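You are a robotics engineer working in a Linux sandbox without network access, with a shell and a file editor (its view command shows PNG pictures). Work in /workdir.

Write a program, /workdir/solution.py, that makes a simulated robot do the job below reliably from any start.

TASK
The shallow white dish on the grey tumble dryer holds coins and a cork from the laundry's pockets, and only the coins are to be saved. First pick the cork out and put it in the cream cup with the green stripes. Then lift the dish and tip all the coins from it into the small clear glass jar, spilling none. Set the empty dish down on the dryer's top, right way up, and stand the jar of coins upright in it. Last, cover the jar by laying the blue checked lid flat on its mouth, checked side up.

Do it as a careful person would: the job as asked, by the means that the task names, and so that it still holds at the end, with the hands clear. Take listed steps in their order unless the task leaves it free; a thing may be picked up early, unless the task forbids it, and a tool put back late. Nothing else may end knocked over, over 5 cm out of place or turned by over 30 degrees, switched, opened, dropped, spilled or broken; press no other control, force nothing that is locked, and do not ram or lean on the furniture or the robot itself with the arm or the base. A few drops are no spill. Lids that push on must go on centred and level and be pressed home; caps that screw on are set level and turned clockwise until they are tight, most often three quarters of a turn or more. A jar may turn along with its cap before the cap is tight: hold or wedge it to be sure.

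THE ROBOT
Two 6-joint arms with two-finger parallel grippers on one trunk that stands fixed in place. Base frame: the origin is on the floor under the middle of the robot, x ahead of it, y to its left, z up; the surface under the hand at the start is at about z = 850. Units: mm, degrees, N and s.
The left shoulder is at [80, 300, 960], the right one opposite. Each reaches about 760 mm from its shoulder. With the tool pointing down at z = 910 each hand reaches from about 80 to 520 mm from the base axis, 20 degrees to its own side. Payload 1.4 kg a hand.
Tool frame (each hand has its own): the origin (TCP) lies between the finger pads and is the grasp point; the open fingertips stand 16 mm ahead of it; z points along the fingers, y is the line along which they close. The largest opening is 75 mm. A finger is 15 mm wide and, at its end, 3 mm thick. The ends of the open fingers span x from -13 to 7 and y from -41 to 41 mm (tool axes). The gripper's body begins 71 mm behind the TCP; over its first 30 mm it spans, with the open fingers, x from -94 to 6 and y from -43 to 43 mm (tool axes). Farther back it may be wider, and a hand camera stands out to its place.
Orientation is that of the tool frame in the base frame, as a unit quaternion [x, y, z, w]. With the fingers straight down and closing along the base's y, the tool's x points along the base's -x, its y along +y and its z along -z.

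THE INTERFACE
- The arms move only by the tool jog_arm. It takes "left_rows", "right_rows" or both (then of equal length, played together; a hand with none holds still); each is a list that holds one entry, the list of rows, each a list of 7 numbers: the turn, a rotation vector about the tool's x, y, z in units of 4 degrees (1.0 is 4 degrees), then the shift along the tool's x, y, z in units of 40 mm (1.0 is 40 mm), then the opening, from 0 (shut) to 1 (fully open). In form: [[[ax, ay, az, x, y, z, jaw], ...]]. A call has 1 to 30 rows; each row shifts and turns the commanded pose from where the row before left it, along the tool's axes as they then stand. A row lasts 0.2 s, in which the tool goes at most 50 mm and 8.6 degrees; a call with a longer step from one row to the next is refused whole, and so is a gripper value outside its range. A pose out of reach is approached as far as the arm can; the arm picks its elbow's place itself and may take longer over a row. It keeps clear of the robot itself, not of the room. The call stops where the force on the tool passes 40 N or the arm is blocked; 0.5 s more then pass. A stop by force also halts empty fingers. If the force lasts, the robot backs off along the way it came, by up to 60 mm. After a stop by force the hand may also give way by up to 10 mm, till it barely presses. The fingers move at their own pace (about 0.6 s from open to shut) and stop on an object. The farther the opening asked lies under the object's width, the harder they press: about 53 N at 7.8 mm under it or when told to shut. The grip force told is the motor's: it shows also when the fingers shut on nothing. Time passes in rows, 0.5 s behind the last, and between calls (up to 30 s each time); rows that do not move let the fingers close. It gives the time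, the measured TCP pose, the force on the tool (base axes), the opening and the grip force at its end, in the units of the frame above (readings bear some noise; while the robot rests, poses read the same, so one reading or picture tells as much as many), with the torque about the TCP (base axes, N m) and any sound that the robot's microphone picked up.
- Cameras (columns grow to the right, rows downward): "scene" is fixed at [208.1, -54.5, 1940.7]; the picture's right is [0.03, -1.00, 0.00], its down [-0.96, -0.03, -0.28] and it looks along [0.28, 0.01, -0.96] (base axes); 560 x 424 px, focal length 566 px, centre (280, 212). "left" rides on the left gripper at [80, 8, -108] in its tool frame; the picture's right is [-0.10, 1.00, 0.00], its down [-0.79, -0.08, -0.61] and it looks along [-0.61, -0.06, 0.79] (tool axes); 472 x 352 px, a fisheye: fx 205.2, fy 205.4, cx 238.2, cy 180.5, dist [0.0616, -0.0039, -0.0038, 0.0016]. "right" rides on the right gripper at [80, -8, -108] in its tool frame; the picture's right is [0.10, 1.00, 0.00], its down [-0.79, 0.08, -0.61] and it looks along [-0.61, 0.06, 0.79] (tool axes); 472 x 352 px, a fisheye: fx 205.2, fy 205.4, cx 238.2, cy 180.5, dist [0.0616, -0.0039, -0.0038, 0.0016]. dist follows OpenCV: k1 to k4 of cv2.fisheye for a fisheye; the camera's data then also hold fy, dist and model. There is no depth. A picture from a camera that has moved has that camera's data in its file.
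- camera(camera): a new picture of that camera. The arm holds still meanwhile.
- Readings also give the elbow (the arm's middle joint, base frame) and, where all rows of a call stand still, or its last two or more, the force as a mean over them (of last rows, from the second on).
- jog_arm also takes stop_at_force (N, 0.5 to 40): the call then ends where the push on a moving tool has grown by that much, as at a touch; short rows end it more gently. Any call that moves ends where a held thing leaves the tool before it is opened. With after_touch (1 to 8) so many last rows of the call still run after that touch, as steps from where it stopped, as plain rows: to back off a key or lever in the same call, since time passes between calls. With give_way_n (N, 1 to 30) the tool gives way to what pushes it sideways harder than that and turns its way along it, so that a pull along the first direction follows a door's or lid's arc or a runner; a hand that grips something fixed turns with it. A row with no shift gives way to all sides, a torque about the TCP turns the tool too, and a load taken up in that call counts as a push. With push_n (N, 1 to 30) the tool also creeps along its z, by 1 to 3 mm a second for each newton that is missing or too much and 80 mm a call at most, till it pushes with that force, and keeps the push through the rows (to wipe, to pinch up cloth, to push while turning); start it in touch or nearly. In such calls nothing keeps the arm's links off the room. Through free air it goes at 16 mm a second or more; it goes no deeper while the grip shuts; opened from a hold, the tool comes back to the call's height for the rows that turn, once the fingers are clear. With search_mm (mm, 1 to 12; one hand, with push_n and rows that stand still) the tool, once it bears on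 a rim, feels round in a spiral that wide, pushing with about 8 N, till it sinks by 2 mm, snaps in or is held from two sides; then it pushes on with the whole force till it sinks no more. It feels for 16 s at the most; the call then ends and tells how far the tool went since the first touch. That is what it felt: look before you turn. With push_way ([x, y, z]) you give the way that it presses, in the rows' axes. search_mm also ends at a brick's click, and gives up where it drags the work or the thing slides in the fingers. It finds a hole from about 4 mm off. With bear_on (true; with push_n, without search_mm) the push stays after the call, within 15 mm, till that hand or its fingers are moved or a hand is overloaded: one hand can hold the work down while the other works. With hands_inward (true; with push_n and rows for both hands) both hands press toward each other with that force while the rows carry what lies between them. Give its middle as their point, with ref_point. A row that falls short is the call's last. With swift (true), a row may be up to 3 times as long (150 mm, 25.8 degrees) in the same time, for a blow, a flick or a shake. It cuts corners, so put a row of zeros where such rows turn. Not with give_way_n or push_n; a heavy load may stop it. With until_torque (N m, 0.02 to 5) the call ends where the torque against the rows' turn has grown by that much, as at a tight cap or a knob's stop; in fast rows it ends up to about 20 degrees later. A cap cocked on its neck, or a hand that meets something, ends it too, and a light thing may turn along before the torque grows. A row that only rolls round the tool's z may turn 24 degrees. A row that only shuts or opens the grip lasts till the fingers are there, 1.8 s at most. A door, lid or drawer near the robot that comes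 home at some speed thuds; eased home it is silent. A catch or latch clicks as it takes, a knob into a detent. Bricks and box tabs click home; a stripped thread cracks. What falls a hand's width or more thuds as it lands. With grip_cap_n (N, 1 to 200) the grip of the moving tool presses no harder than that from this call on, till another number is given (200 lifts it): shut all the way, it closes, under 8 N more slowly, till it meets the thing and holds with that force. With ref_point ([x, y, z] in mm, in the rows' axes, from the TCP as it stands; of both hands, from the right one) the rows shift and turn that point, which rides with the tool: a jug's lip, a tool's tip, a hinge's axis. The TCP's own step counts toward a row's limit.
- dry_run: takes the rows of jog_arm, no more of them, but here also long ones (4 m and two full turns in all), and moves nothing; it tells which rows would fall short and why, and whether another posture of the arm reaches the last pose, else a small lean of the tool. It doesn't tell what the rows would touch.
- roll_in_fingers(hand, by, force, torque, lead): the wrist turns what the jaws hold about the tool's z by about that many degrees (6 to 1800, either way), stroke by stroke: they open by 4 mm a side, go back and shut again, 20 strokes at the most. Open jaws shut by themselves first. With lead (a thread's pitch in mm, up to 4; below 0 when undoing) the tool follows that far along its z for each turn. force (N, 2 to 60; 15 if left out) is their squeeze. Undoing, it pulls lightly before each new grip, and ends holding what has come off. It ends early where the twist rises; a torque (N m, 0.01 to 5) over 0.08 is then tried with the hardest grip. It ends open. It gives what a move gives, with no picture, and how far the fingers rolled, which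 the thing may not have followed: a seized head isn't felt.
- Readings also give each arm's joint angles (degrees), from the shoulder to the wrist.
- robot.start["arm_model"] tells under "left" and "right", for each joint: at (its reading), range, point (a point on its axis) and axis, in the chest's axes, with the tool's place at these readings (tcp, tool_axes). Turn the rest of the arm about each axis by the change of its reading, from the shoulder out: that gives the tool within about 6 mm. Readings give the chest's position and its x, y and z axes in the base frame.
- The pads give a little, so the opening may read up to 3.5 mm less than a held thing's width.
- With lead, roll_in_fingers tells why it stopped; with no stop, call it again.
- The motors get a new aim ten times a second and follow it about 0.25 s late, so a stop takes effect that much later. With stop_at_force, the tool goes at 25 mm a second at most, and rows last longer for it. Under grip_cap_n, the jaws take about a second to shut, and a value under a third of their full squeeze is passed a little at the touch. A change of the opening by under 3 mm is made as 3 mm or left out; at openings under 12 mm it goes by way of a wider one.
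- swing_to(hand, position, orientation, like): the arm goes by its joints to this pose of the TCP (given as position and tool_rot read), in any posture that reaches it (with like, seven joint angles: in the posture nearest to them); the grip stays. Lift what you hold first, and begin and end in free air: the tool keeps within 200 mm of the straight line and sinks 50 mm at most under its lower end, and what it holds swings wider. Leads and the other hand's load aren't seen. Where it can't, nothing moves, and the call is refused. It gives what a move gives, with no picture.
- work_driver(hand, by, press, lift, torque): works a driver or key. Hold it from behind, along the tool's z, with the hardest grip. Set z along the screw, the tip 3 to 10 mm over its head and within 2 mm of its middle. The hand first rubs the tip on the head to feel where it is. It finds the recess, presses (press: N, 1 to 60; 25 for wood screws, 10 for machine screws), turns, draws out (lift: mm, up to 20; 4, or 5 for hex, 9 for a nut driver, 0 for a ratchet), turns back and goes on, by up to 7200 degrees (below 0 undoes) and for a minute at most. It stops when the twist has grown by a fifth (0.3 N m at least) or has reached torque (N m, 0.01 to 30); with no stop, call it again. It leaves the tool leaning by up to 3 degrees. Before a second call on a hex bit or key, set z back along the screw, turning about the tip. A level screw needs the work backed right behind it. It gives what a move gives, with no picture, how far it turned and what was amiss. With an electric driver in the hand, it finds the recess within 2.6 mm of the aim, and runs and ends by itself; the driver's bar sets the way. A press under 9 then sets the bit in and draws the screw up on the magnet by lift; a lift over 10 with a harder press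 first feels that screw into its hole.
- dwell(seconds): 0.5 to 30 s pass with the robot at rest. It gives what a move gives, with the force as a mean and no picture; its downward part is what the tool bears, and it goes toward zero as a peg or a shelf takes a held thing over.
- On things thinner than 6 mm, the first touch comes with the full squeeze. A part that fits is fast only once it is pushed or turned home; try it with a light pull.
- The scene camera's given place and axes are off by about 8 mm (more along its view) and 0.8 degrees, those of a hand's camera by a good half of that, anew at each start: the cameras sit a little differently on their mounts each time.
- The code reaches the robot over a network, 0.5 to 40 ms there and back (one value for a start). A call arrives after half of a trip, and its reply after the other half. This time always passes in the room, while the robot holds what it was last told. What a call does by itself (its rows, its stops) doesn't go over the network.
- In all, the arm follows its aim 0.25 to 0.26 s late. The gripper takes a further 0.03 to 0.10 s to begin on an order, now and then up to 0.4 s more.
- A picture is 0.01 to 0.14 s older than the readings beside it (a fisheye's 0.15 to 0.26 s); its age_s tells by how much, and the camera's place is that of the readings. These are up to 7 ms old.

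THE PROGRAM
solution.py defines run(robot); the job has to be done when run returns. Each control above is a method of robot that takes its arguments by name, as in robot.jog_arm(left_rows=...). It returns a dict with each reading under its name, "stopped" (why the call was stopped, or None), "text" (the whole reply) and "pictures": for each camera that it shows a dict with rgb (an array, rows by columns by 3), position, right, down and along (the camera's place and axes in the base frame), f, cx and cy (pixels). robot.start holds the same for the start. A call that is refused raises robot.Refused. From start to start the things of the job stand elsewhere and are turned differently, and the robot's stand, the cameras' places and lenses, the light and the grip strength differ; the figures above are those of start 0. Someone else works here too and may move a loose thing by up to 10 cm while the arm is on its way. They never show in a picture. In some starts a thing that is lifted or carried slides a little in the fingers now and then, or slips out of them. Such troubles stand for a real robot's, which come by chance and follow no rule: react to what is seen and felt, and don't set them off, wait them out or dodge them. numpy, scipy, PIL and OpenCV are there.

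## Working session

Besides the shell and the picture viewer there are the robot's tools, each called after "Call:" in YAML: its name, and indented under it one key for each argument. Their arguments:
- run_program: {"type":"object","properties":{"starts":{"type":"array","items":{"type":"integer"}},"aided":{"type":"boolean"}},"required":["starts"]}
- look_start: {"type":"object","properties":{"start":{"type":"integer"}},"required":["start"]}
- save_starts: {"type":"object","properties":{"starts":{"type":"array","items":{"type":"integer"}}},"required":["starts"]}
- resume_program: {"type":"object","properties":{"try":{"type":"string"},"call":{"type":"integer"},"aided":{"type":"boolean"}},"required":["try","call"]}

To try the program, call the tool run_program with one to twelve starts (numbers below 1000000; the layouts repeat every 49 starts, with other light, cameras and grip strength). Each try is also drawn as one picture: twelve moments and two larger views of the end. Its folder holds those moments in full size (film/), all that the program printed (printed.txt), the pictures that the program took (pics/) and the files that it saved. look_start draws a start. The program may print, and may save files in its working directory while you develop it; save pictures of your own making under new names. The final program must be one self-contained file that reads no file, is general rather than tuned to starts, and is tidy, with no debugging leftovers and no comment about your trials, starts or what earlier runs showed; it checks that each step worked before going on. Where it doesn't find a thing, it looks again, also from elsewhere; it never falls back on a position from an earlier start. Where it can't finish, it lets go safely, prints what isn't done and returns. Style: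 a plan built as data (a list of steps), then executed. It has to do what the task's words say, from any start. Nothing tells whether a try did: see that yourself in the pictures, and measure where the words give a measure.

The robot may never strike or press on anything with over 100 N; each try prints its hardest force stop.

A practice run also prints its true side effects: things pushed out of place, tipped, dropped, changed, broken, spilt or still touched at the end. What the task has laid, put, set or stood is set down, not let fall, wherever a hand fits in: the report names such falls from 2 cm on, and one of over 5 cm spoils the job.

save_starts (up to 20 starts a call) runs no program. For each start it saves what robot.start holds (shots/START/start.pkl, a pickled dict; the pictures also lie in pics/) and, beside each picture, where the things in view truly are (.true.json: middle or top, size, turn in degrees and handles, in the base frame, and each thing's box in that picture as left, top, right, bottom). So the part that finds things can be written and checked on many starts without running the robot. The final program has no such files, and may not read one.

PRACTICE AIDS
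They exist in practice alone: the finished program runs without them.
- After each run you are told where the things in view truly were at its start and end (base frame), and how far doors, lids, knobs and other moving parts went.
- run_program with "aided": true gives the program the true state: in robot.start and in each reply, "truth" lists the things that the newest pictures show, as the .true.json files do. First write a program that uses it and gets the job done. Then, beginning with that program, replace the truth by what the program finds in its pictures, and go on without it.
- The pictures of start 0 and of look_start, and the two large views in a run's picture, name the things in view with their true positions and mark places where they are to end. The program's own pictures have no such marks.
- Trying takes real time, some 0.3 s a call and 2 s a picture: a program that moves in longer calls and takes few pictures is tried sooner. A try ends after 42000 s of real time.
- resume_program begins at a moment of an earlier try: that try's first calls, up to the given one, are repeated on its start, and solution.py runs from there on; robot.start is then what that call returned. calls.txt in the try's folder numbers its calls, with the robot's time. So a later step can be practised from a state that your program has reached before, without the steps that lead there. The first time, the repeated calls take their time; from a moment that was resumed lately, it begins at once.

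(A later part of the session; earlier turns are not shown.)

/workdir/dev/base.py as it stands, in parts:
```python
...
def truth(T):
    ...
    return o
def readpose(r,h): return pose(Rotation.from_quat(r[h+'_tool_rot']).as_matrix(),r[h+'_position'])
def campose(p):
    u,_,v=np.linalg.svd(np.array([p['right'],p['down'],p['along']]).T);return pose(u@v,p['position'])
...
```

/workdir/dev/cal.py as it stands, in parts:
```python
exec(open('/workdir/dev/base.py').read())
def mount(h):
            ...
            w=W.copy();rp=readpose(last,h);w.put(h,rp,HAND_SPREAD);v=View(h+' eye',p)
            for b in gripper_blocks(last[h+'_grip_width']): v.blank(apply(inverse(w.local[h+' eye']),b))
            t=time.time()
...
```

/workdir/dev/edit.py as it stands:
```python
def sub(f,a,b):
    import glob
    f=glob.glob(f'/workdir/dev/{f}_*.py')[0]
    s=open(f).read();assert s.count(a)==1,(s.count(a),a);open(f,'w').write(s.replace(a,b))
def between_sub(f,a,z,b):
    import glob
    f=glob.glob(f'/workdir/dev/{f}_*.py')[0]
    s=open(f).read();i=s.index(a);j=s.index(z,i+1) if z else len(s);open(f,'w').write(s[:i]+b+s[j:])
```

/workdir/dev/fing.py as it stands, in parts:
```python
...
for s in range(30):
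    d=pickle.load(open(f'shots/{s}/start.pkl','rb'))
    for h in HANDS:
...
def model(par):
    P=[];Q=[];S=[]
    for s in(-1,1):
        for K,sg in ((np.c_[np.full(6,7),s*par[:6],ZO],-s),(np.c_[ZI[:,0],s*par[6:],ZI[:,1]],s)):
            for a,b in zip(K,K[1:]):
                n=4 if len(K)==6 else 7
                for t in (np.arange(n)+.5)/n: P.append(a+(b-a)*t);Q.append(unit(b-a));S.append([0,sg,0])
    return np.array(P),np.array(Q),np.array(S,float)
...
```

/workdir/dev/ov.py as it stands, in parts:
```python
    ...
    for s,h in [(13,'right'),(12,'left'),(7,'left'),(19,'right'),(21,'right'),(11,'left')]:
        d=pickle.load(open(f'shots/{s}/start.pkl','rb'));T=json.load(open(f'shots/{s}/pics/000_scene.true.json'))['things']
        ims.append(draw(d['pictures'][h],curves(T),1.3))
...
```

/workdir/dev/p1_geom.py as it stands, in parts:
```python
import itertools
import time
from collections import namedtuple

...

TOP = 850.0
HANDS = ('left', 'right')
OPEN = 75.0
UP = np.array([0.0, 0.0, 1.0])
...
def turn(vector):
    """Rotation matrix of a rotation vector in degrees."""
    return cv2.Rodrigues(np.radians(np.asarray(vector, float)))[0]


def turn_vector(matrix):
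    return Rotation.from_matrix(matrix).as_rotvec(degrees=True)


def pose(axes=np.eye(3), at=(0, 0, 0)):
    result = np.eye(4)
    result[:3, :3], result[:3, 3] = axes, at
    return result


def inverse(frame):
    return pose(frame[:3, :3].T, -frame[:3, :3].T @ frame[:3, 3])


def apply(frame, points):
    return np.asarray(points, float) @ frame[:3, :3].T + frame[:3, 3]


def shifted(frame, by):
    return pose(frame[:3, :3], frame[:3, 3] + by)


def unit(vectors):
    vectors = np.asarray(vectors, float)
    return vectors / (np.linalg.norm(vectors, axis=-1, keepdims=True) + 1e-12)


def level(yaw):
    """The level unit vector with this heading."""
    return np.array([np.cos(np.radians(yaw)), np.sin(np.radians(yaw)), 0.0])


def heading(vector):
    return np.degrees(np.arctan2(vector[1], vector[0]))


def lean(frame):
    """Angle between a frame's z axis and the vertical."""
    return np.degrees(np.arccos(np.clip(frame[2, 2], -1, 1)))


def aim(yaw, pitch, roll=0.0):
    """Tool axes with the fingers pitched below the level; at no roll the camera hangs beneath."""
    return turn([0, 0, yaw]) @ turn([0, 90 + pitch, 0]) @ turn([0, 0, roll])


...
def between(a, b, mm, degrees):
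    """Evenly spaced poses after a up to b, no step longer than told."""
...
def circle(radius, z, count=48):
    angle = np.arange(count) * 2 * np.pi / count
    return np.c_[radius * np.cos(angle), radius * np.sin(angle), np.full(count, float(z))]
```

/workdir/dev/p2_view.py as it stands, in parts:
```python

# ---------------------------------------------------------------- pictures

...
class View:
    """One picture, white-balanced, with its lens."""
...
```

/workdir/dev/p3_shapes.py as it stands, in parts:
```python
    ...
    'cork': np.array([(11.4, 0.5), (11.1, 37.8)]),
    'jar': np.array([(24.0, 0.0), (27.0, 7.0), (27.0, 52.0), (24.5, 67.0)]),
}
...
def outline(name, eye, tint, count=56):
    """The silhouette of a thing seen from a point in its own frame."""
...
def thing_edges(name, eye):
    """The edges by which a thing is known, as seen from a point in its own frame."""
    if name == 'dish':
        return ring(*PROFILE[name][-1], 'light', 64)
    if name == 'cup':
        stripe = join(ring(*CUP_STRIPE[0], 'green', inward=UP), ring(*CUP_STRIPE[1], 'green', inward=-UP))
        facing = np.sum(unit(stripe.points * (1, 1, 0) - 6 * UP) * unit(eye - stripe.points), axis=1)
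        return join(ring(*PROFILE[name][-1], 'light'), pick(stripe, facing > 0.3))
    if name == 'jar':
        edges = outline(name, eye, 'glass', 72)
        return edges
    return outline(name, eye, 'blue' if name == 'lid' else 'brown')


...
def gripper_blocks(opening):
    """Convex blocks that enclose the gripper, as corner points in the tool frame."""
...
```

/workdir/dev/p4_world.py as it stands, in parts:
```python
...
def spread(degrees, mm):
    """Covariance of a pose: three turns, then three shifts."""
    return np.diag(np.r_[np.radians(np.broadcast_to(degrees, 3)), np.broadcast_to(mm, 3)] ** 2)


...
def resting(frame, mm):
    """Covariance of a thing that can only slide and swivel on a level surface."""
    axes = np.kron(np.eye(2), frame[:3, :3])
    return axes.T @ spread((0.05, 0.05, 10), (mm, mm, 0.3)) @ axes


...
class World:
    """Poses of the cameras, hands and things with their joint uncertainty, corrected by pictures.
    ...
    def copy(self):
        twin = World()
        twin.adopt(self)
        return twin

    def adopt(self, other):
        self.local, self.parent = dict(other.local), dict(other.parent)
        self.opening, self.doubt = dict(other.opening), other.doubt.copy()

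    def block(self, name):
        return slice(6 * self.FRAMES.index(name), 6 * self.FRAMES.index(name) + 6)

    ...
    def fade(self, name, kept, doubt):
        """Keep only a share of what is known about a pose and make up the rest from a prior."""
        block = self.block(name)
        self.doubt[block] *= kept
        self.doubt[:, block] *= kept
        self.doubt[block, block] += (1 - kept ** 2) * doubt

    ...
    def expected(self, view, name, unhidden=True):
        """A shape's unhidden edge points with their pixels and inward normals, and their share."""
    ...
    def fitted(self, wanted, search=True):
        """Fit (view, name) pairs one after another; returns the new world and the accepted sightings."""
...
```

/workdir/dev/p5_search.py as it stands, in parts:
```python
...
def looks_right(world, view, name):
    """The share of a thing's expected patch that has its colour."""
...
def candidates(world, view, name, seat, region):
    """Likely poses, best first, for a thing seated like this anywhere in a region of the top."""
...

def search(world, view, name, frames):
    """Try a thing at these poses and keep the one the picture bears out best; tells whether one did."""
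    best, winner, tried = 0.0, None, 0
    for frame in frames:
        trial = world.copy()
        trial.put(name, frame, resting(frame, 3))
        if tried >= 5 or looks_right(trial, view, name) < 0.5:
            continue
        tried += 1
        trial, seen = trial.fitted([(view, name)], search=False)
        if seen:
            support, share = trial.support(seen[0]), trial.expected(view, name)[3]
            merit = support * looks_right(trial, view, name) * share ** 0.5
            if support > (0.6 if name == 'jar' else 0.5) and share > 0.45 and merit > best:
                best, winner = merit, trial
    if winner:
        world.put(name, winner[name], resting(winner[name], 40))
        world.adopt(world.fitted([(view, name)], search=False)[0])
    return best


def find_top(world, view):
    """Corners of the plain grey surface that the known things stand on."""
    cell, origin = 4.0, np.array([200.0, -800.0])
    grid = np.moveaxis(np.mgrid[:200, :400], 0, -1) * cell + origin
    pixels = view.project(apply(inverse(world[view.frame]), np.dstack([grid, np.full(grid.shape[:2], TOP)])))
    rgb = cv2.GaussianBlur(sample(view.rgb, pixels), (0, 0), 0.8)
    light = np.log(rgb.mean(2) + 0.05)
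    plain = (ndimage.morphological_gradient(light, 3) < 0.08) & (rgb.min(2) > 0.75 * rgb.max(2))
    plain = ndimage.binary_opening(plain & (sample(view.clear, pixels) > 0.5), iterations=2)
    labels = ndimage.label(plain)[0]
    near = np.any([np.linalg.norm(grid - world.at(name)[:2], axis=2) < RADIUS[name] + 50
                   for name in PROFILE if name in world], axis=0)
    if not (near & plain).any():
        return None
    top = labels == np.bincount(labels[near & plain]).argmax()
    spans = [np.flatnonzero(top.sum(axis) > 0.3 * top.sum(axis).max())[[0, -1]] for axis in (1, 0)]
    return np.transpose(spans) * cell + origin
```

```bash
cd /workdir; python3 - <<'E'
exec(open('/workdir/dev/edit.py').read())
sub('p3',"(24.0, 0.0), (27.0, 7.0), (27.0, 52.0), (24.5, 67.0)","(24.8, 1.5), (26.8, 5.0), (26.7, 54.0), (23.9, 67.4)")
sub('p3',"""        edges = outline(name, eye, 'glass', 72)
        return edges
""","""        return outline(name, eye, 'glass', 72)
""")
between_sub('p5',"def search(","def find_top",'''def crowded(world, name, at):
    """Whether another thing already stands where this one would have to."""
    return at[2] < TOP + 1 and any(
        np.linalg.norm((world.at(other) - at)[:2]) < 0.7 * (RADIUS[other] + RADIUS[name])
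        for other in PROFILE if other != name and other in world and world.at(other)[2] < TOP + 3)


def search(world, view, name, frames):
    """Try a thing at these poses and keep the one the picture bears out best; tells whether one did."""
    best, winner, tried = 0.0, None, 0
    for frame in frames:
        trial = world.copy()
        trial.put(name, frame, resting(frame, 3 if view.bend is None else 10))
        trial.fade('scene', 0.0, spread(0.1, 3))
        if tried >= 6 or crowded(world, name, frame[:3, 3]) or looks_right(trial, view, name) < 0.4:
            continue
        tried += 1
        trial, seen = trial.fitted([(view, name)], search=False)
        if seen:
            support, share = trial.support(seen[0]), trial.expected(view, name)[3]
            merit = support * (looks_right(trial, view, name) * share) ** 0.3
            if support > 0.6 and share > 0.45 and merit > best:
                best, winner = merit, trial
    if winner:
        world.put(name, winner[name], resting(winner[name], 40))
        world.adopt(world.fitted([(view, name)], search=False)[0])
    return best


''')
between_sub('p5',"    top = labels ==",None,'''    top = labels == np.bincount(labels[near & plain]).argmax()
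    front, back = np.flatnonzero(top.sum(1) > 0.25 * top.sum(1).max())[[0, -1]]
    widths = top[front:front + int(0.6 * TOP_DEPTH / cell)].sum(0)
    right, left = np.flatnonzero(widths > 0.3 * widths.max())[[0, -1]]
    return np.array([(front, right), (min(back, front + TOP_DEPTH / cell), left)]) * cell + origin
''')
sub('p1',"TOP = 850.0\n","TOP = 850.0\nTOP_DEPTH = 550.0\n")
sub('p1',"import itertools\n","import itertools\nimport math\n")
E
cat > dev/t_scene.py <<'E'
exec(open('/workdir/dev/base.py').read())
for s in range(30):
    d=pickle.load(open(f'shots/{s}/start.pkl','rb'));TT=json.load(open(f'shots/{s}/pics/000_scene.true.json'))['things'];T=truth(TT)
    p=d['pictures']['scene'];v=View('scene',p);W=World();W.put('scene',campose(p),spread(.6,(6,6,12)))
    o='';reg=np.array([(250,-600),(950,600)]);M={}
    for n in('cup','dish','lid','jar','cork'):
        if n=='jar': reg=find_top(W,v)
        M[n]=search(W,v,n,candidates(W,v,n,pose(at=(0,0,TOP+8*(n=='cork'))),reg))
    E={n:(W.at(n)-T[n])[:2] for n in M if M[n]};off=np.median(list(E.values()),0)
    c=np.array([x for x in TT if 'top' in x][0]['top'][:2])
    print(s,off.round(),'worst',round(max(np.linalg.norm(e-off) for e in E.values()),1),{n:round(float(m),2) for n,m in M.items() if m<.8},np.int32(reg-c-off).ravel())
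E
python3 dev/t_scene.py
cat > dev/p6_arm.py <<'E'


# ---------------------------------------------------------------- arms

class Setback(Exception):
    """Something did not go as meant; the step has to look again and start over."""


class Arm:
    """Kinematics of one arm: a swivel, three parallel hinges, a sideways wrist and a roll."""

    def __init__(self, model, chest):
        points = np.array(model['point']) + chest
        reading, axes = np.delete(model['at'], 2), np.array(model['tool_axes'])
        self.limits = np.delete(model['range'], 2, axis=0)
        self.base, self.shoulder_z = points[0] * (1, 1, 0), points[1, 2]
        self.shoulder_out = np.linalg.norm((points[1] - points[0])[:2])
        upper, fore = points[3] - points[1], points[4] - points[3]
        wrist = points[6] + axes[2] * ((points[5] - points[6]) @ axes[2])
        self.upper, self.fore, self.neck = map(np.linalg.norm, (upper, fore, wrist - points[4]))
        self.wrist = axes @ (wrist - model['tcp'] - chest)
        self.straight = reading[2] - np.degrees(np.arccos(unit(upper) @ unit(fore)))

    def bearing(self, point):
        return heading(point - self.base)

    def joints(self, tool):
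        """Joint angles for a tool pose with the elbow up, or None if it is too far away."""
        x, y, z = apply(tool, self.wrist) - self.base
        swivel = math.atan2(y, x)
        cos, sin = math.cos(swivel), math.sin(swivel)
        ahead, aside = tool[0, :3] * cos + tool[1, :3] * sin, tool[1, :3] * cos - tool[0, :3] * sin
        pitch = math.atan2(-tool[2, 2], ahead[2])
        out = math.hypot(x, y) - self.shoulder_out - self.neck * math.cos(pitch)
        up = z - self.shoulder_z + self.neck * math.sin(pitch)
        cosine = (out ** 2 + up ** 2 - self.upper ** 2 - self.fore ** 2) / (2 * self.upper * self.fore)
        if abs(cosine) > 1:
            return None
        bend = math.acos(cosine)
        rise = math.atan2(up, out) + math.atan2(self.fore * math.sin(bend), self.upper + self.fore * cosine)
        angles = (swivel, -rise, bend, pitch + rise - bend, math.asin(aside[2]), math.atan2(aside[0], aside[1]))
        return np.degrees(angles) + (0, 90, self.straight, -self.straight, 90, 0)

    def tool(self, joints):
        swivel, sink, bend, nod, aside, roll = joints - (0, 90, self.straight, -self.straight, 90, 0)
        plane = turn([0, 0, swivel])
        wrist = np.array([self.shoulder_out, 0, self.shoulder_z])
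        for length, pitch in zip((self.upper, self.fore, self.neck), np.cumsum((sink, bend, nod))):
            wrist = wrist + length * turn([0, pitch, 0])[:, 0]
        axes = plane @ turn([0, 90 + sink + bend + nod, 0]) @ turn([-aside, 0, 0]) @ turn([0, 0, roll])
        return pose(axes, self.base + plane @ wrist - axes @ self.wrist)

    def ease(self, tool):
        """Degrees left to the nearest joint end or to a straight elbow; negative out of reach."""
        joints = self.joints(tool)
        if joints is None:
            return -1.0
        return min((joints - self.limits[:, 0]).min(), (self.limits[:, 1] - joints).min(),
                   (joints[2] - self.straight) / 3)


class Hand:
    """One gripper. Its methods take true poses and allow for how the readings and the motors are off."""

    def __init__(self, name, robot, world):
        self.name, self.robot, self.world = name, robot, world
        self.arm = Arm(robot.start['arm_model'][name], robot.start['chest position'])
        self.read = self.told = self.last_seen = self.reading(robot.start)
        self.jaw, self.load = OPEN, None
        world.put(name, self.read, HAND_SPREAD)

    def reading(self, reply):
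        return pose(Rotation.from_quat(reply[self.name + '_tool_rot']).as_matrix(), reply[self.name + '_position'])

    @property
    def tool(self):
        return self.world[self.name]

    @property
    def width(self):
        return self.world.opening[self.name]

    def as_read(self, tool):
        """What the readings will be when the hand is truly at this pose."""
        return pose(tool[:3, :3] @ self.tool[:3, :3].T @ self.read[:3, :3],
                    tool[:3, 3] + self.read[:3, 3] - self.tool[:3, 3])

    def as_true(self, read):
        return pose(read[:3, :3] @ self.read[:3, :3].T @ self.tool[:3, :3],
                    read[:3, 3] + self.tool[:3, 3] - self.read[:3, 3])

    def ease(self, tool):
        return self.arm.ease(self.as_read(tool))

    def play(self, aims, **options):
        """Send the motors through these aims, one row each."""
        for first in range(0, len(aims), 30):
            rows = []
            for target in aims[first:first + 30]:
                step = inverse(self.told) @ target
                rows.append([*map(float, turn_vector(step[:3, :3]) / 4), *map(float, step[:3, 3] / 40),
                             float(self.jaw / OPEN)])
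                self.told = pose(Rotation.from_matrix(target[:3, :3]).as_matrix(), target[:3, 3])
            reply = self.robot.jog_arm(**{self.name + '_rows': [rows]}, **options)
            read = self.reading(reply)
            true = self.as_true(read)
            self.world.local[self.name] = pose(Rotation.from_matrix(true[:3, :3]).as_matrix(), true[:3, 3])
            self.read, self.world.opening[self.name] = read, reply[self.name + '_grip_width']
            if reply['stopped'] or 'out of reach' in reply['text'] or gap(read, self.told)[0] > 30:
                self.told = read
                raise Setback(reply['stopped'] or f'the {self.name} arm fell short')

    def follow(self, path, trust=1.0, **options):
        """Go through true poses; trust is how much of the motors' present lag is expected at the end."""
        shift = self.told[:3, 3] - self.read[:3, 3]
        spin = turn_vector(self.told[:3, :3] @ self.read[:3, :3].T)
        shares = np.linspace(1, trust, len(path) + 1)[1:]
        self.play([pose(turn(spin * share) @ read[:3, :3], read[:3, 3] + shift * share)
                   for read, share in zip(map(self.as_read, path), shares)], **options)

    def move(self, goal, pace=8.0, trust=1.0):
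        self.follow(between(self.tool, goal, pace, pace / 3), trust)

    def settle(self, goal, within=1.2, rounds=4):
        """Move to a near pose and work off what the soft joints leave over."""
        if gap(self.tool, goal)[0] > 8:
            self.move(goal)
        for _ in range(rounds):
            distance, angle = gap(self.tool, goal)
            if distance < within and angle < 1:
                break
            spin = turn_vector(goal[:3, :3] @ self.tool[:3, :3].T)
            shift = goal[:3, 3] - self.tool[:3, 3]
            self.move(pose(turn(0.7 * spin) @ self.tool[:3, :3], self.tool[:3, 3] + 0.7 * shift))

    def open(self, width):
        self.jaw = min(width, OPEN)
        self.play([self.told] * 4)

    def shut(self, force):
        self.jaw = 0.0
        self.play([self.told] * 7, grip_cap_n=force)
E
cat > /tmp/a.py <<'E'
exec(open('/workdir/dev/base.py').read())
L=pickle.load(open('runs/004_start4/log.pkl','rb'))
for h in HANDS:
    A=Arm(L[0]['arm_model'][h],L[0]['chest position'])
    for i in(25,70,84):
        T=readpose(L[i],h);q=A.joints(T);print(q.round(1),L[i][h+'_joint angles'],np.round(gap(A.tool(q),T),2))
E
python3 /tmp/a.py
```

```text
0 [-20.   7.] worst 2.1 {'dish': 0.75} [-271 -289  278  286]
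1 [ -6. -12.] worst 2.1 {} [-271 -279  276  284]
2 [-8. -7.] worst 1.7 {} [-271 -286  220  289]
3 [  4. -13.] worst 1.4 {} [-269 -291  278  228]
4 [-2.  2.] worst 1.4 {} [-280 -294  139  289]
5 [-7.  3.] worst 1.9 {} [-274 -291  275  284]
6 [1. 8.] worst 3.5 {} [-276 -290  119  173]
7 [-17.  -7.] worst 2.6 {} [-284 -295  207  292]
8 [-5. 10.] worst 1.6 {} [-277 -299  226  280]
9 [-8. -3.] worst 1.6 {} [-276 -288  273  287]
10 [-0. 14.] worst 1.9 {} [-266 -280  283  287]
11 [ -1. -13.] worst 1.9 {} [-277 -247  118  288]
12 [  8. -21.] worst 3.0 {'cup': 0.79, 'lid': 0.64} [-276 -294  273  289]
13 [-2.  4.] worst 4.0 {'dish': 0.63} [-272 -286  271  285]
14 [-6. 21.] worst 2.7 {'dish': 0.75} [-273 -287  130  272]
15 [ -1. -18.] worst 3.8 {} [-269 -280  280  283]
16 [ -7. -17.] worst 3.5 {} [-270 -291  277  280]
17 [-4. -7.] worst 3.3 {} [-271 -291  278  284]
18 [-10.  12.] worst 2.5 {} [-278 -296  213  283]
19 [-2. -1.] worst 1.4 {'dish': 0.79} [-273 -293  274  282]
20 [-0.  6.] worst 3.0 {} [-272 -290  277  285]
21 [-10.   3.] worst 1.2 {'dish': 0.78} [-277 -293  270  282]
22 [-17. -11.] worst 1.5 {} [-275 -221  220  290]
23 [-17.   3.] worst 3.2 {} [-275 -290  272  265]
24 [ -3. -12.] worst 2.2 {} [-268 -282  281  281]
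25 [-8. -5.] worst 2.0 {} [-271 -292  272  283]
26 [-7.  3.] worst 1.4 {} [-270 -287  277  284]
27 [23. -8.] worst 1.9 {'cup': 0.77} [-267 -288  272  251]
28 [-4. -7.] worst 3.6 {} [-269 -211  214  288]
29 [10. -5.] worst 1.2 {'dish': 0.68} [-271 -143  276  284]
[-22.7  26.9  97.6  20.6  91.6  -2.2] [22.7, 26.9, 0.0, 97.6, 20.5, 91.6, 2.2] [0. 0.]
[-0.3  5.1 94.3 60.  89.8 -0.3] [0.3, 5.1, 0.0, 94.3, 60.0, 89.9, 0.4] [0. 0.]
[-18.3  12.6  70.9  54.7  71.8  19. ] [18.3, 12.6, 0.0, 70.9, 54.7, 71.8, -18.9] [0. 0.]
[-0.1 26.7 93.4 59.8 90.3 -0.2] [-0.2, 26.7, 0.0, 93.4, 59.8, 89.6, -0.2] [0. 0.]
[ 16.6   3.8 136.4  -7.9  85.3   4.2] [16.6, 3.8, 0.0, 136.4, -7.9, 94.7, 4.2] [0. 0.]
[ 20.5  32.6  99.8 -43.3  95.4  89.9] [20.5, 32.6, 0.0, 99.9, -43.3, 84.6, 89.9] [0. 0.]
```

```bash
cd /workdir; cat > dev/p7_plan.py <<'E'


# ---------------------------------------------------------------- choosing poses

FLOOR = 7.5                 # of the dish and the cup, above their feet
LID_SINK = 7.5              # how far the lid's skirt comes down round the jar's mouth
WALL_SLOPE = 43.0           # of the dish
SPARE = 4.0                 # degrees kept from a joint's end in planning
FULL_TILT = 95.0
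PITCHES = (75, 68, 61, 55, 50, 45, 41, 38, 35)
OPENING = {'cork': 48.0, 'dish': 22.0, 'jar': OPEN, 'lid': OPEN}
GRIP_FORCE = {'cork': 25, 'dish': 200, 'jar': 30, 'lid': 20}
HELD_WIDTH = {'cork': (15, 27), 'dish': (0.0, 12), 'jar': (44, 58), 'lid': (54, 69)}

# A hand and the pose its tool takes, counted from the foot of the thing.
Grip = namedtuple('Grip', 'hand tool')
# The lip's bearing in the dish's frame and the heading in which the coins run out.
Pour = namedtuple('Pour', 'lip heading')


@functools.lru_cache(maxsize=None)
def hand_points(opening):
    """Points all over the gripper, the wrist and the camera, in the tool frame."""
    pairs = [pair for block in gripper_blocks(opening) if len(block) == 8
             for pair in ((block[i], block[i | bit]) for i in range(8) for bit in (1, 2, 4) if not i & bit)]
    pairs.append((np.array([0, 0, -116]), np.array([88, 0, -116])))
    lines = [np.linspace(a, b, 2 + int(np.linalg.norm(b - a) / 10)) for a, b in pairs]
    wrist = [circle(36, z, 12) + (-44, 0, 0) for z in (-120, -150, -180, -205)]
    camera = [(88 + x, y, -116 + z) for x, z in ((13, 0), (-13, 0), (0, 13), (0, -13)) for y in (-18, 0, 18)]
    return np.unique(np.vstack([*lines, *wrist, camera]).round(1), axis=0)


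@functools.lru_cache(maxsize=None)
def thing_points(name):
    heights = np.linspace(0, HEIGHT[name], 5)
    return np.vstack([circle(np.interp(z, *PROFILE[name].T[::-1]), z, 20) for z in heights])


def clearance(points, things, handle=True):
    """Least distance from points to some things; the cup's handle may point any way."""
    least = np.inf
    for name, frame in things.items():
        local = apply(inverse(frame), points)
        z = local[:, 2]
        beside = np.hypot(local[:, 0], local[:, 1]) - np.interp(z, *PROFILE[name].T[::-1])
        above = z - HEIGHT[name] - (2.5 if name == 'cup' else 1.0)
        if name == 'dish' or (name == 'cup' and not handle):
            distance = np.hypot(0.85 * (beside + 2), np.maximum(above + 2, 0)) - 2
            distance = np.where(beside < 0, np.minimum(distance, z - FLOOR + 3), distance)
        else:
            beside = beside - (25 if name == 'cup' else 0)
            distance = np.where((beside > 0) & (above > 0), np.hypot(beside, above), np.maximum(beside, above))
        least = min(least, distance.min())
    return least


def without(things, *names):
    return {name: frame for name, frame in things.items() if name not in names}


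def headroom(tool, opening):
    """Height over the top of all of the hand but its fingertips."""
    points = hand_points(opening)
    return apply(tool, points[points[:, 2] < -20])[:, 2].min() - TOP


def lifted(hand, tool, by):
    """A pose so much higher: straight above, or where the arm cannot, swung up from the shoulder."""
    straight, joints = shifted(tool, by * UP), hand.arm.joints(hand.as_read(tool))
    if joints is None or hand.ease(straight) > min(3, hand.ease(tool)):
        return straight
    joints[1] -= np.degrees(by / (np.linalg.norm((tool[:3, 3] - hand.arm.base)[:2]) - hand.arm.shoulder_out))
    return hand.as_true(hand.arm.tool(joints))


def awkwardness(hand, tool, opening, things):
    """A cost that grows as a pose comes near the arm's limits, the top or other things."""
    ease = hand.ease(tool)
    if ease < SPARE:
        return np.inf
    room = min(clearance(apply(tool, hand_points(opening)), things), 2 * headroom(tool, opening))
    return np.inf if room < 3 else max(0, 9 - ease) * 2 + max(0, 16 - room) * 1.5


def grips(hand, name, frame):
    """Ways for a hand to take a thing from above, each with a cost."""
    bearing = hand.arm.bearing(frame[:3, 3])
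    if name == 'cork' and lean(frame) > 45:
        for pitch, way in itertools.product((90, 80, 70, 60, 50, 42), (1, -1)):
            axes = aim(heading(way * frame[:3, 2]), pitch)
            point = frame[:3, 2] * (HEIGHT[name] / 2 - 6 * way)
            yield abs(pitch - 65) / 10, Grip(hand, pose(axes, point - axes @ (2, 0, 9)))
        return
    for pitch, swerve in itertools.product(PITCHES, (0, -20, 20, -40, 40, -65, 65)):
        axes, cost = aim(bearing + swerve, pitch), abs(pitch - 66) / 5 + abs(swerve) / 8
        if name == 'cork':
            yield cost, Grip(hand, pose(axes, 29 * UP - axes @ (-1, 0, 7)))
        elif name == 'jar':
            yield cost, Grip(hand, pose(axes, 44 * UP - axes @ (-3, 0, 1)))
        else:
            for short in (0, 4, 8):
                corner = 1.5 * UP - (short + max(0, pitch - 45) / 8) * level(bearing + swerve)
                yield cost + 1.5 * short, Grip(hand, pose(axes, corner - axes @ (7, 0, 16)))


def workable_grips(hands, name, things):
    """The grips that are in reach and clear of the other things, cheapest first."""
    found = [(cost + awkwardness(hand, shifted(grip.tool, things[name][:3, 3]), OPENING[name],
                                 without(things, name)), grip)
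             for hand in hands for cost, grip in grips(hand, name, things[name])]
    return sorted((item for item in found if item[0] < np.inf), key=lambda item: item[0])


def cheapest(options):
    """The (cost, choice) with the least cost; the choice is None if nothing is possible."""
    cost, choice = min(options, key=lambda item: item[0], default=(np.inf, None))
    return cost, choice if cost < np.inf else None


def upright(held, yaw, foot):
    """The tool pose, heading this way, that has a held thing stand upright with its foot here."""
    ahead = held[2, :3] if abs(held[2, 2]) < 0.85 else held[2, :3] - held[0, :3]
    return pose(turn([0, 0, yaw - heading(ahead)]), foot) @ inverse(held)


def set_down_heading(hand, name, held, foot, things):
    """The cost and heading of the best way to stand a held thing with its foot here."""
    bearing = hand.arm.bearing(foot)
    return cheapest((abs(swerve) / 8 + awkwardness(hand, upright(held, bearing + swerve, foot), OPENING[name],
                                                   things), bearing + swerve)
                    for swerve in (0, -20, 20, -40, 40))


def transfer(hands, name, things, foot, onto=()):
    """The cost and grip of the best way to bring a thing upright to this foot."""
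    best = np.inf, None
    for cost, grip in workable_grips(hands, name, things):
        if cost < best[0]:
            held = inverse(grip.tool) @ pose(things[name][:3, :3])
            cost += set_down_heading(grip.hand, name, held, foot, without(things, name, *onto))[0]
            best = cheapest([best, (cost, grip)])
    return best


def into_cup(hand, held, things):
    """The cost and tool pose, counted from the cup's foot, that bring a held cork lowest into the cup."""
    cup, others = {'cup': things['cup']}, without(things, 'cup', 'cork')
    foot = things['cup'][:3, 3]
    bearing, cork = hand.arm.bearing(foot), apply(held, thing_points('cork'))
    best = np.inf, None
    for swerve, short, pitch in itertools.product((0, -30, 30), (0, 8, 14, 20, 25), (*PITCHES, 31, 27, 23, 20, 17)):
        axes = aim(bearing + swerve, pitch)
        hanging = cork @ axes.T
        lowest = foot - short * level(bearing) - (*hanging.mean(0)[:2], hanging[:, 2].min() - FLOOR - 1)
        cost = abs(swerve) / 8 + short / 3 + lean(pose(axes) @ held) / 10
        for rise in range(0, 40, 3):
            tool = pose(axes, lowest + rise * UP)
            if cost + 1.5 * rise > best[0] or hand.ease(tool) < SPARE:
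                break
            if (clearance(apply(tool, cork), cup, False) > 3 and headroom(tool, 36) > 5
                    and clearance(apply(tool, hand_points(36)), cup, False) > 3.5):
                best = cheapest([best, (cost + 1.5 * rise + awkwardness(hand, tool, 36, others) / 2,
                                        shifted(tool, -foot))])
                break
    return best


def rim_grips(hand, things):
    """Ways to pinch the dish's sloping wall, each with a cost."""
    foot = things['dish'][:3, 3]
    for swerve, roll in itertools.product((0, -20, 20, -40, 40), (90, -90)):
        yaw = hand.arm.bearing(foot) + swerve
        axes = aim(yaw, WALL_SLOPE, roll)
        rim = HEIGHT['dish'] * UP - (RADIUS['dish'] - 0.5) * level(yaw)
        tool = pose(axes, rim - axes @ (-2, 2.0 * np.sign(roll), 0))
        cost = abs(swerve) / 10 + awkwardness(hand, shifted(tool, foot), OPENING['dish'], without(things, 'dish'))
        if cost < np.inf:
            yield cost, Grip(hand, tool)


def pouring(pour, tilt, jar):
    """The dish's pose at this tilt, with its lip just over the near half of the jar's mouth."""
    lip = RADIUS['dish'] * level(pour.lip) + HEIGHT['dish'] * UP
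    rise = 4 + 17 * math.tan(math.radians(max(0.0, 52 - tilt)))
    place = jar + (HEIGHT['jar'] + rise) * UP - 11 * level(pour.heading)
    axes = turn([0, 0, pour.heading]) @ turn([0, tilt, 0]) @ turn([0, 0, -pour.lip])
    return pose(axes, place - axes @ lip)


def best_pour(hand, held, things):
    """The cost and choice of the best way to tip a held dish over the jar."""
    jar, others = things['jar'][:3, 3], without(things, 'jar', 'dish')
    ahead, into_tool = heading(held[2, :3]), inverse(held)
    camera_side = np.sign(np.cross(held[2, :3], held[0, :3])[2])
    best = np.inf, None
    for aside, swerve in itertools.product((60, 75, 45, 90, 30), sorted(range(-90, 91, 15), key=abs)):
        lip = camera_side * aside
        pour = Pour(ahead + lip, hand.arm.bearing(jar) + swerve + lip)
        cost, worst = abs(aside - 60) / 6 + abs(swerve) / 15, 0.0
        for tilt in (FULL_TILT, 0, 70, 45, 20):
            dish = pouring(pour, tilt, jar)
            worst = max(worst, awkwardness(hand, dish @ into_tool, 6, others))
            if cost + worst >= best[0] or clearance(apply(dish, thing_points('dish')), others) < 6:
                break
        else:
            best = cost + worst, pour
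    return best


def free_spots(top, things, radius):
    """Places on the top with room for a thing of this radius, each with a cost for being cramped."""
    inset = radius + 30
    for x, y in itertools.product(*(np.arange(low + inset, high - inset, 25.0) for low, high in zip(*top))):
        spot = np.array([x, y, TOP])
        room = clearance(spot[None] + 22 * UP, things) - radius
        inside = any(np.linalg.norm((frame[:3, 3] - spot)[:2]) < RADIUS[name] for name, frame in things.items())
        if room > 30 and not inside:
            yield max(0, 70 - room) / 4, spot
E
sed -i 's/^import itertools/import functools\nimport itertools/' dev/p1_geom.py
cat > dev/t_plan.py <<'E'
exec(open('/workdir/dev/base.py').read())
class Rb: pass
def pit(T): return int(round(np.degrees(np.arcsin(-T[2,2]))))
for s in range(30):
    r=Rb();r.start=pickle.load(open(f'shots/{s}/start.pkl','rb'));TT=json.load(open(f'shots/{s}/pics/000_scene.true.json'))['things']
    th={n:pose(at=c) for n,c in truth(TT).items()};W=World();H=[Hand(h,r,W) for h in HANDS];t=time.time()
    c=np.array([x for x in TT if 'top' in x][0]['top'][:2]);top=np.array([c-(275,290),c+(275,290)])
    best=(np.inf,None)
    for cost,g in workable_grips(H,'cork',th):
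        if cost<best[0]:
            c2,tool=into_cup(g.hand,inverse(g.tool),th);best=cheapest([best,(cost+c2,(g,tool))])
    o=f'{s} cork '
    if best[1]:
        g,tool=best[1];pts=apply(tool@inverse(g.tool),thing_points('cork'))
        o+=f'{g.hand.name[0]} {best[0]:.0f} p{pit(g.tool)}>{pit(tool)} fall {pts[:,2].min()-7.5:.0f} off {np.linalg.norm(pts.mean(0)[:2]):.0f}'
    else:o+='NONE'
    th=without(th,'cork');o+=f' ({time.time()-t:.1f})'
    best=(np.inf,None)
    for h in H:
        for cost,g in rim_grips(h,th):
            if cost<best[0]:
                c2,p=best_pour(h,inverse(g.tool),th);best=cheapest([best,(cost+c2,(g,p,cost))])
    if best[1]:
        g,p,c1=best[1];o+=f' | pour {g.hand.name[0]} {c1:.0f}/{best[0]:.0f} lip {p.lip-heading(g.tool[:3,2]):.0f} ({p.lip:.0f}) head {p.heading:.0f}'
    else: o+=' | pour NONE'
    o+=f' | jar {[(g.hand.name[0],round(c),pit(g.tool)) for c,g in workable_grips(H,"jar",without(th,"dish"))[:1]]} lid {[(g.hand.name[0],round(c),pit(g.tool)) for c,g in workable_grips(H,"lid",without(th,"dish","jar"))[:1]]}'
    print(o,round(time.time()-t,1))
E
python3 dev/t_plan.py
```

```text
0 cork r 56 p45>20 fall 22 off 0 (0.9) | pour r 0/1 lip 60 (65) head 102 | jar [('r', 0, 68)] lid [('l', 0, 68)] 0.9
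1 cork NONE (0.1) | pour r 0/2 lip 75 (87) head 109 | jar [('l', 2, 55)] lid [('l', 5, 41)] 0.2
2 cork r 87 p35>17 fall 31 off 25 (0.0) | pour r 0/2 lip 75 (82) head 103 | jar [('l', 4, 45)] lid [('l', 4, 45)] 0.1
3 cork l 64 p41>20 fall 22 off 0 (0.4) | pour l 0/1 lip 60 (25) head 46 | jar [('l', 0, 68)] lid [('l', 0, 68)] 0.5
4 cork r 19 p55>50 fall 4 off 0 (0.3) | pour r 0/1 lip 60 (76) head 108 | jar [('l', 0, 68)] lid [('l', 0, 68)] 0.3
5 cork r 74 p38>20 fall 28 off 25 (0.1) | pour r 0/2 lip 75 (87) head 107 | jar [('l', 3, 50)] lid [('l', 3, 50)] 0.2
6 cork r 18 p61>55 fall 1 off 0 (0.2) | pour l 0/1 lip 60 (15) head 44 | jar [('l', 0, 68)] lid [('l', 0, 68)] 0.3
7 cork l 66 p38>20 fall 22 off 0 (0.9) | pour l 0/1 lip 60 (21) head 44 | jar [('l', 0, 68)] lid [('l', 0, 68)] 1.0
8 cork r 46 p50>31 fall 16 off 0 (1.4) | pour l 0/1 lip 60 (16) head 37 | jar [('l', 0, 68)] lid [('l', 1, 61)] 1.5
9 cork r 74 p45>20 fall 28 off 25 (0.2) | pour r 0/2 lip 60 (72) head 119 | jar [('l', 3, 50)] lid [('l', 1, 61)] 0.2
10 cork l 44 p35>35 fall 13 off 0 (0.6) | pour r 0/1 lip 60 (76) head 109 | jar [('l', 0, 68)] lid [('l', 0, 68)] 0.7
11 cork r 14 p61>55 fall 1 off 0 (0.1) | pour l 0/1 lip 60 (11) head 39 | jar [('l', 0, 68)] lid [('l', 0, 68)] 0.1
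12 cork l 45 p50>31 fall 16 off 0 (1.7) | pour r 0/1 lip 60 (103) head 135 | jar [('l', 0, 68)] lid [('l', 0, 68)] 1.8
13 cork r 39 p35>35 fall 13 off 0 (1.6) | pour r 0/1 lip 60 (71) head 102 | jar [('r', 0, 68)] lid [('l', 0, 68)] 1.7
14 cork r 38 p35>35 fall 13 off 0 (1.7) | pour l 0/1 lip 60 (7) head 35 | jar [('l', 0, 68)] lid [('l', 0, 68)] 1.8
15 cork r 20 p55>50 fall 4 off 0 (0.2) | pour l 0/1 lip 60 (15) head 34 | jar [('l', 0, 68)] lid [('l', 0, 68)] 0.2
16 cork r 46 p41>27 fall 19 off 0 (0.5) | pour r 0/2 lip 60 (72) head 121 | jar [('l', 2, 55)] lid [('l', 27, 38)] 0.5
17 cork l 29 p35>55 fall 1 off 0 (2.6) | pour l 0/1 lip 60 (11) head 38 | jar [('l', 0, 68)] lid [('l', 0, 68)] 2.7
18 cork r 37 p61>38 fall 13 off 0 (1.3) | pour l 0/1 lip 60 (16) head 38 | jar [('r', 0, 68)] lid [('l', 0, 68)] 1.3
19 cork r 19 p61>55 fall 1 off 0 (0.2) | pour r 0/1 lip 60 (71) head 104 | jar [('r', 0, 68)] lid [('l', 6, 61)] 0.3
20 cork r 29 p50>41 fall 10 off 0 (0.8) | pour l 0/1 lip 60 (18) head 45 | jar [('l', 0, 68)] lid [('l', 0, 68)] 0.8
21 cork r 46 p55>27 fall 19 off 0 (1.2) | pour r 0/1 lip 60 (71) head 107 | jar [('l', 0, 68)] lid [('l', 0, 68)] 1.2
22 cork r 52 p55>27 fall 19 off 0 (1.2) | pour l 0/1 lip 60 (19) head 44 | jar [('l', 0, 68)] lid [('l', 0, 68)] 1.2
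23 cork NONE (0.0) | pour l 0/1 lip 60 (30) head 58 | jar [('l', 2, 55)] lid [('l', 1, 61)] 0.1
24 cork r 79 p45>20 fall 28 off 25 (0.5) | pour l 0/1 lip 60 (16) head 28 | jar [('l', 0, 68)] lid [('l', 0, 68)] 0.5
25 cork r 78 p50>17 fall 31 off 25 (0.2) | pour r 0/1 lip 60 (68) head 108 | jar [('l', 0, 68)] lid [('l', 1, 61)] 0.2
26 cork NONE (0.2) | pour r 0/1 lip 60 (72) head 101 | jar [('r', 1, 61)] lid [('l', 1, 61)] 0.2
27 cork l 82 p35>17 fall 28 off 20 (0.2) | pour l 0/1 lip 60 (27) head 58 | jar [('l', 0, 68)] lid [('l', 1, 61)] 0.3
28 cork r 50 p41>27 fall 19 off 0 (0.4) | pour r 0/1 lip 60 (68) head 106 | jar [('r', 0, 68)] lid [('l', 5, 41)] 0.4
29 cork r 76 p50>17 fall 31 off 25 (0.6) | pour r 0/1 lip 60 (63) head 107 | jar [('r', 0, 68)] lid [('l', 0, 68)] 0.6
```

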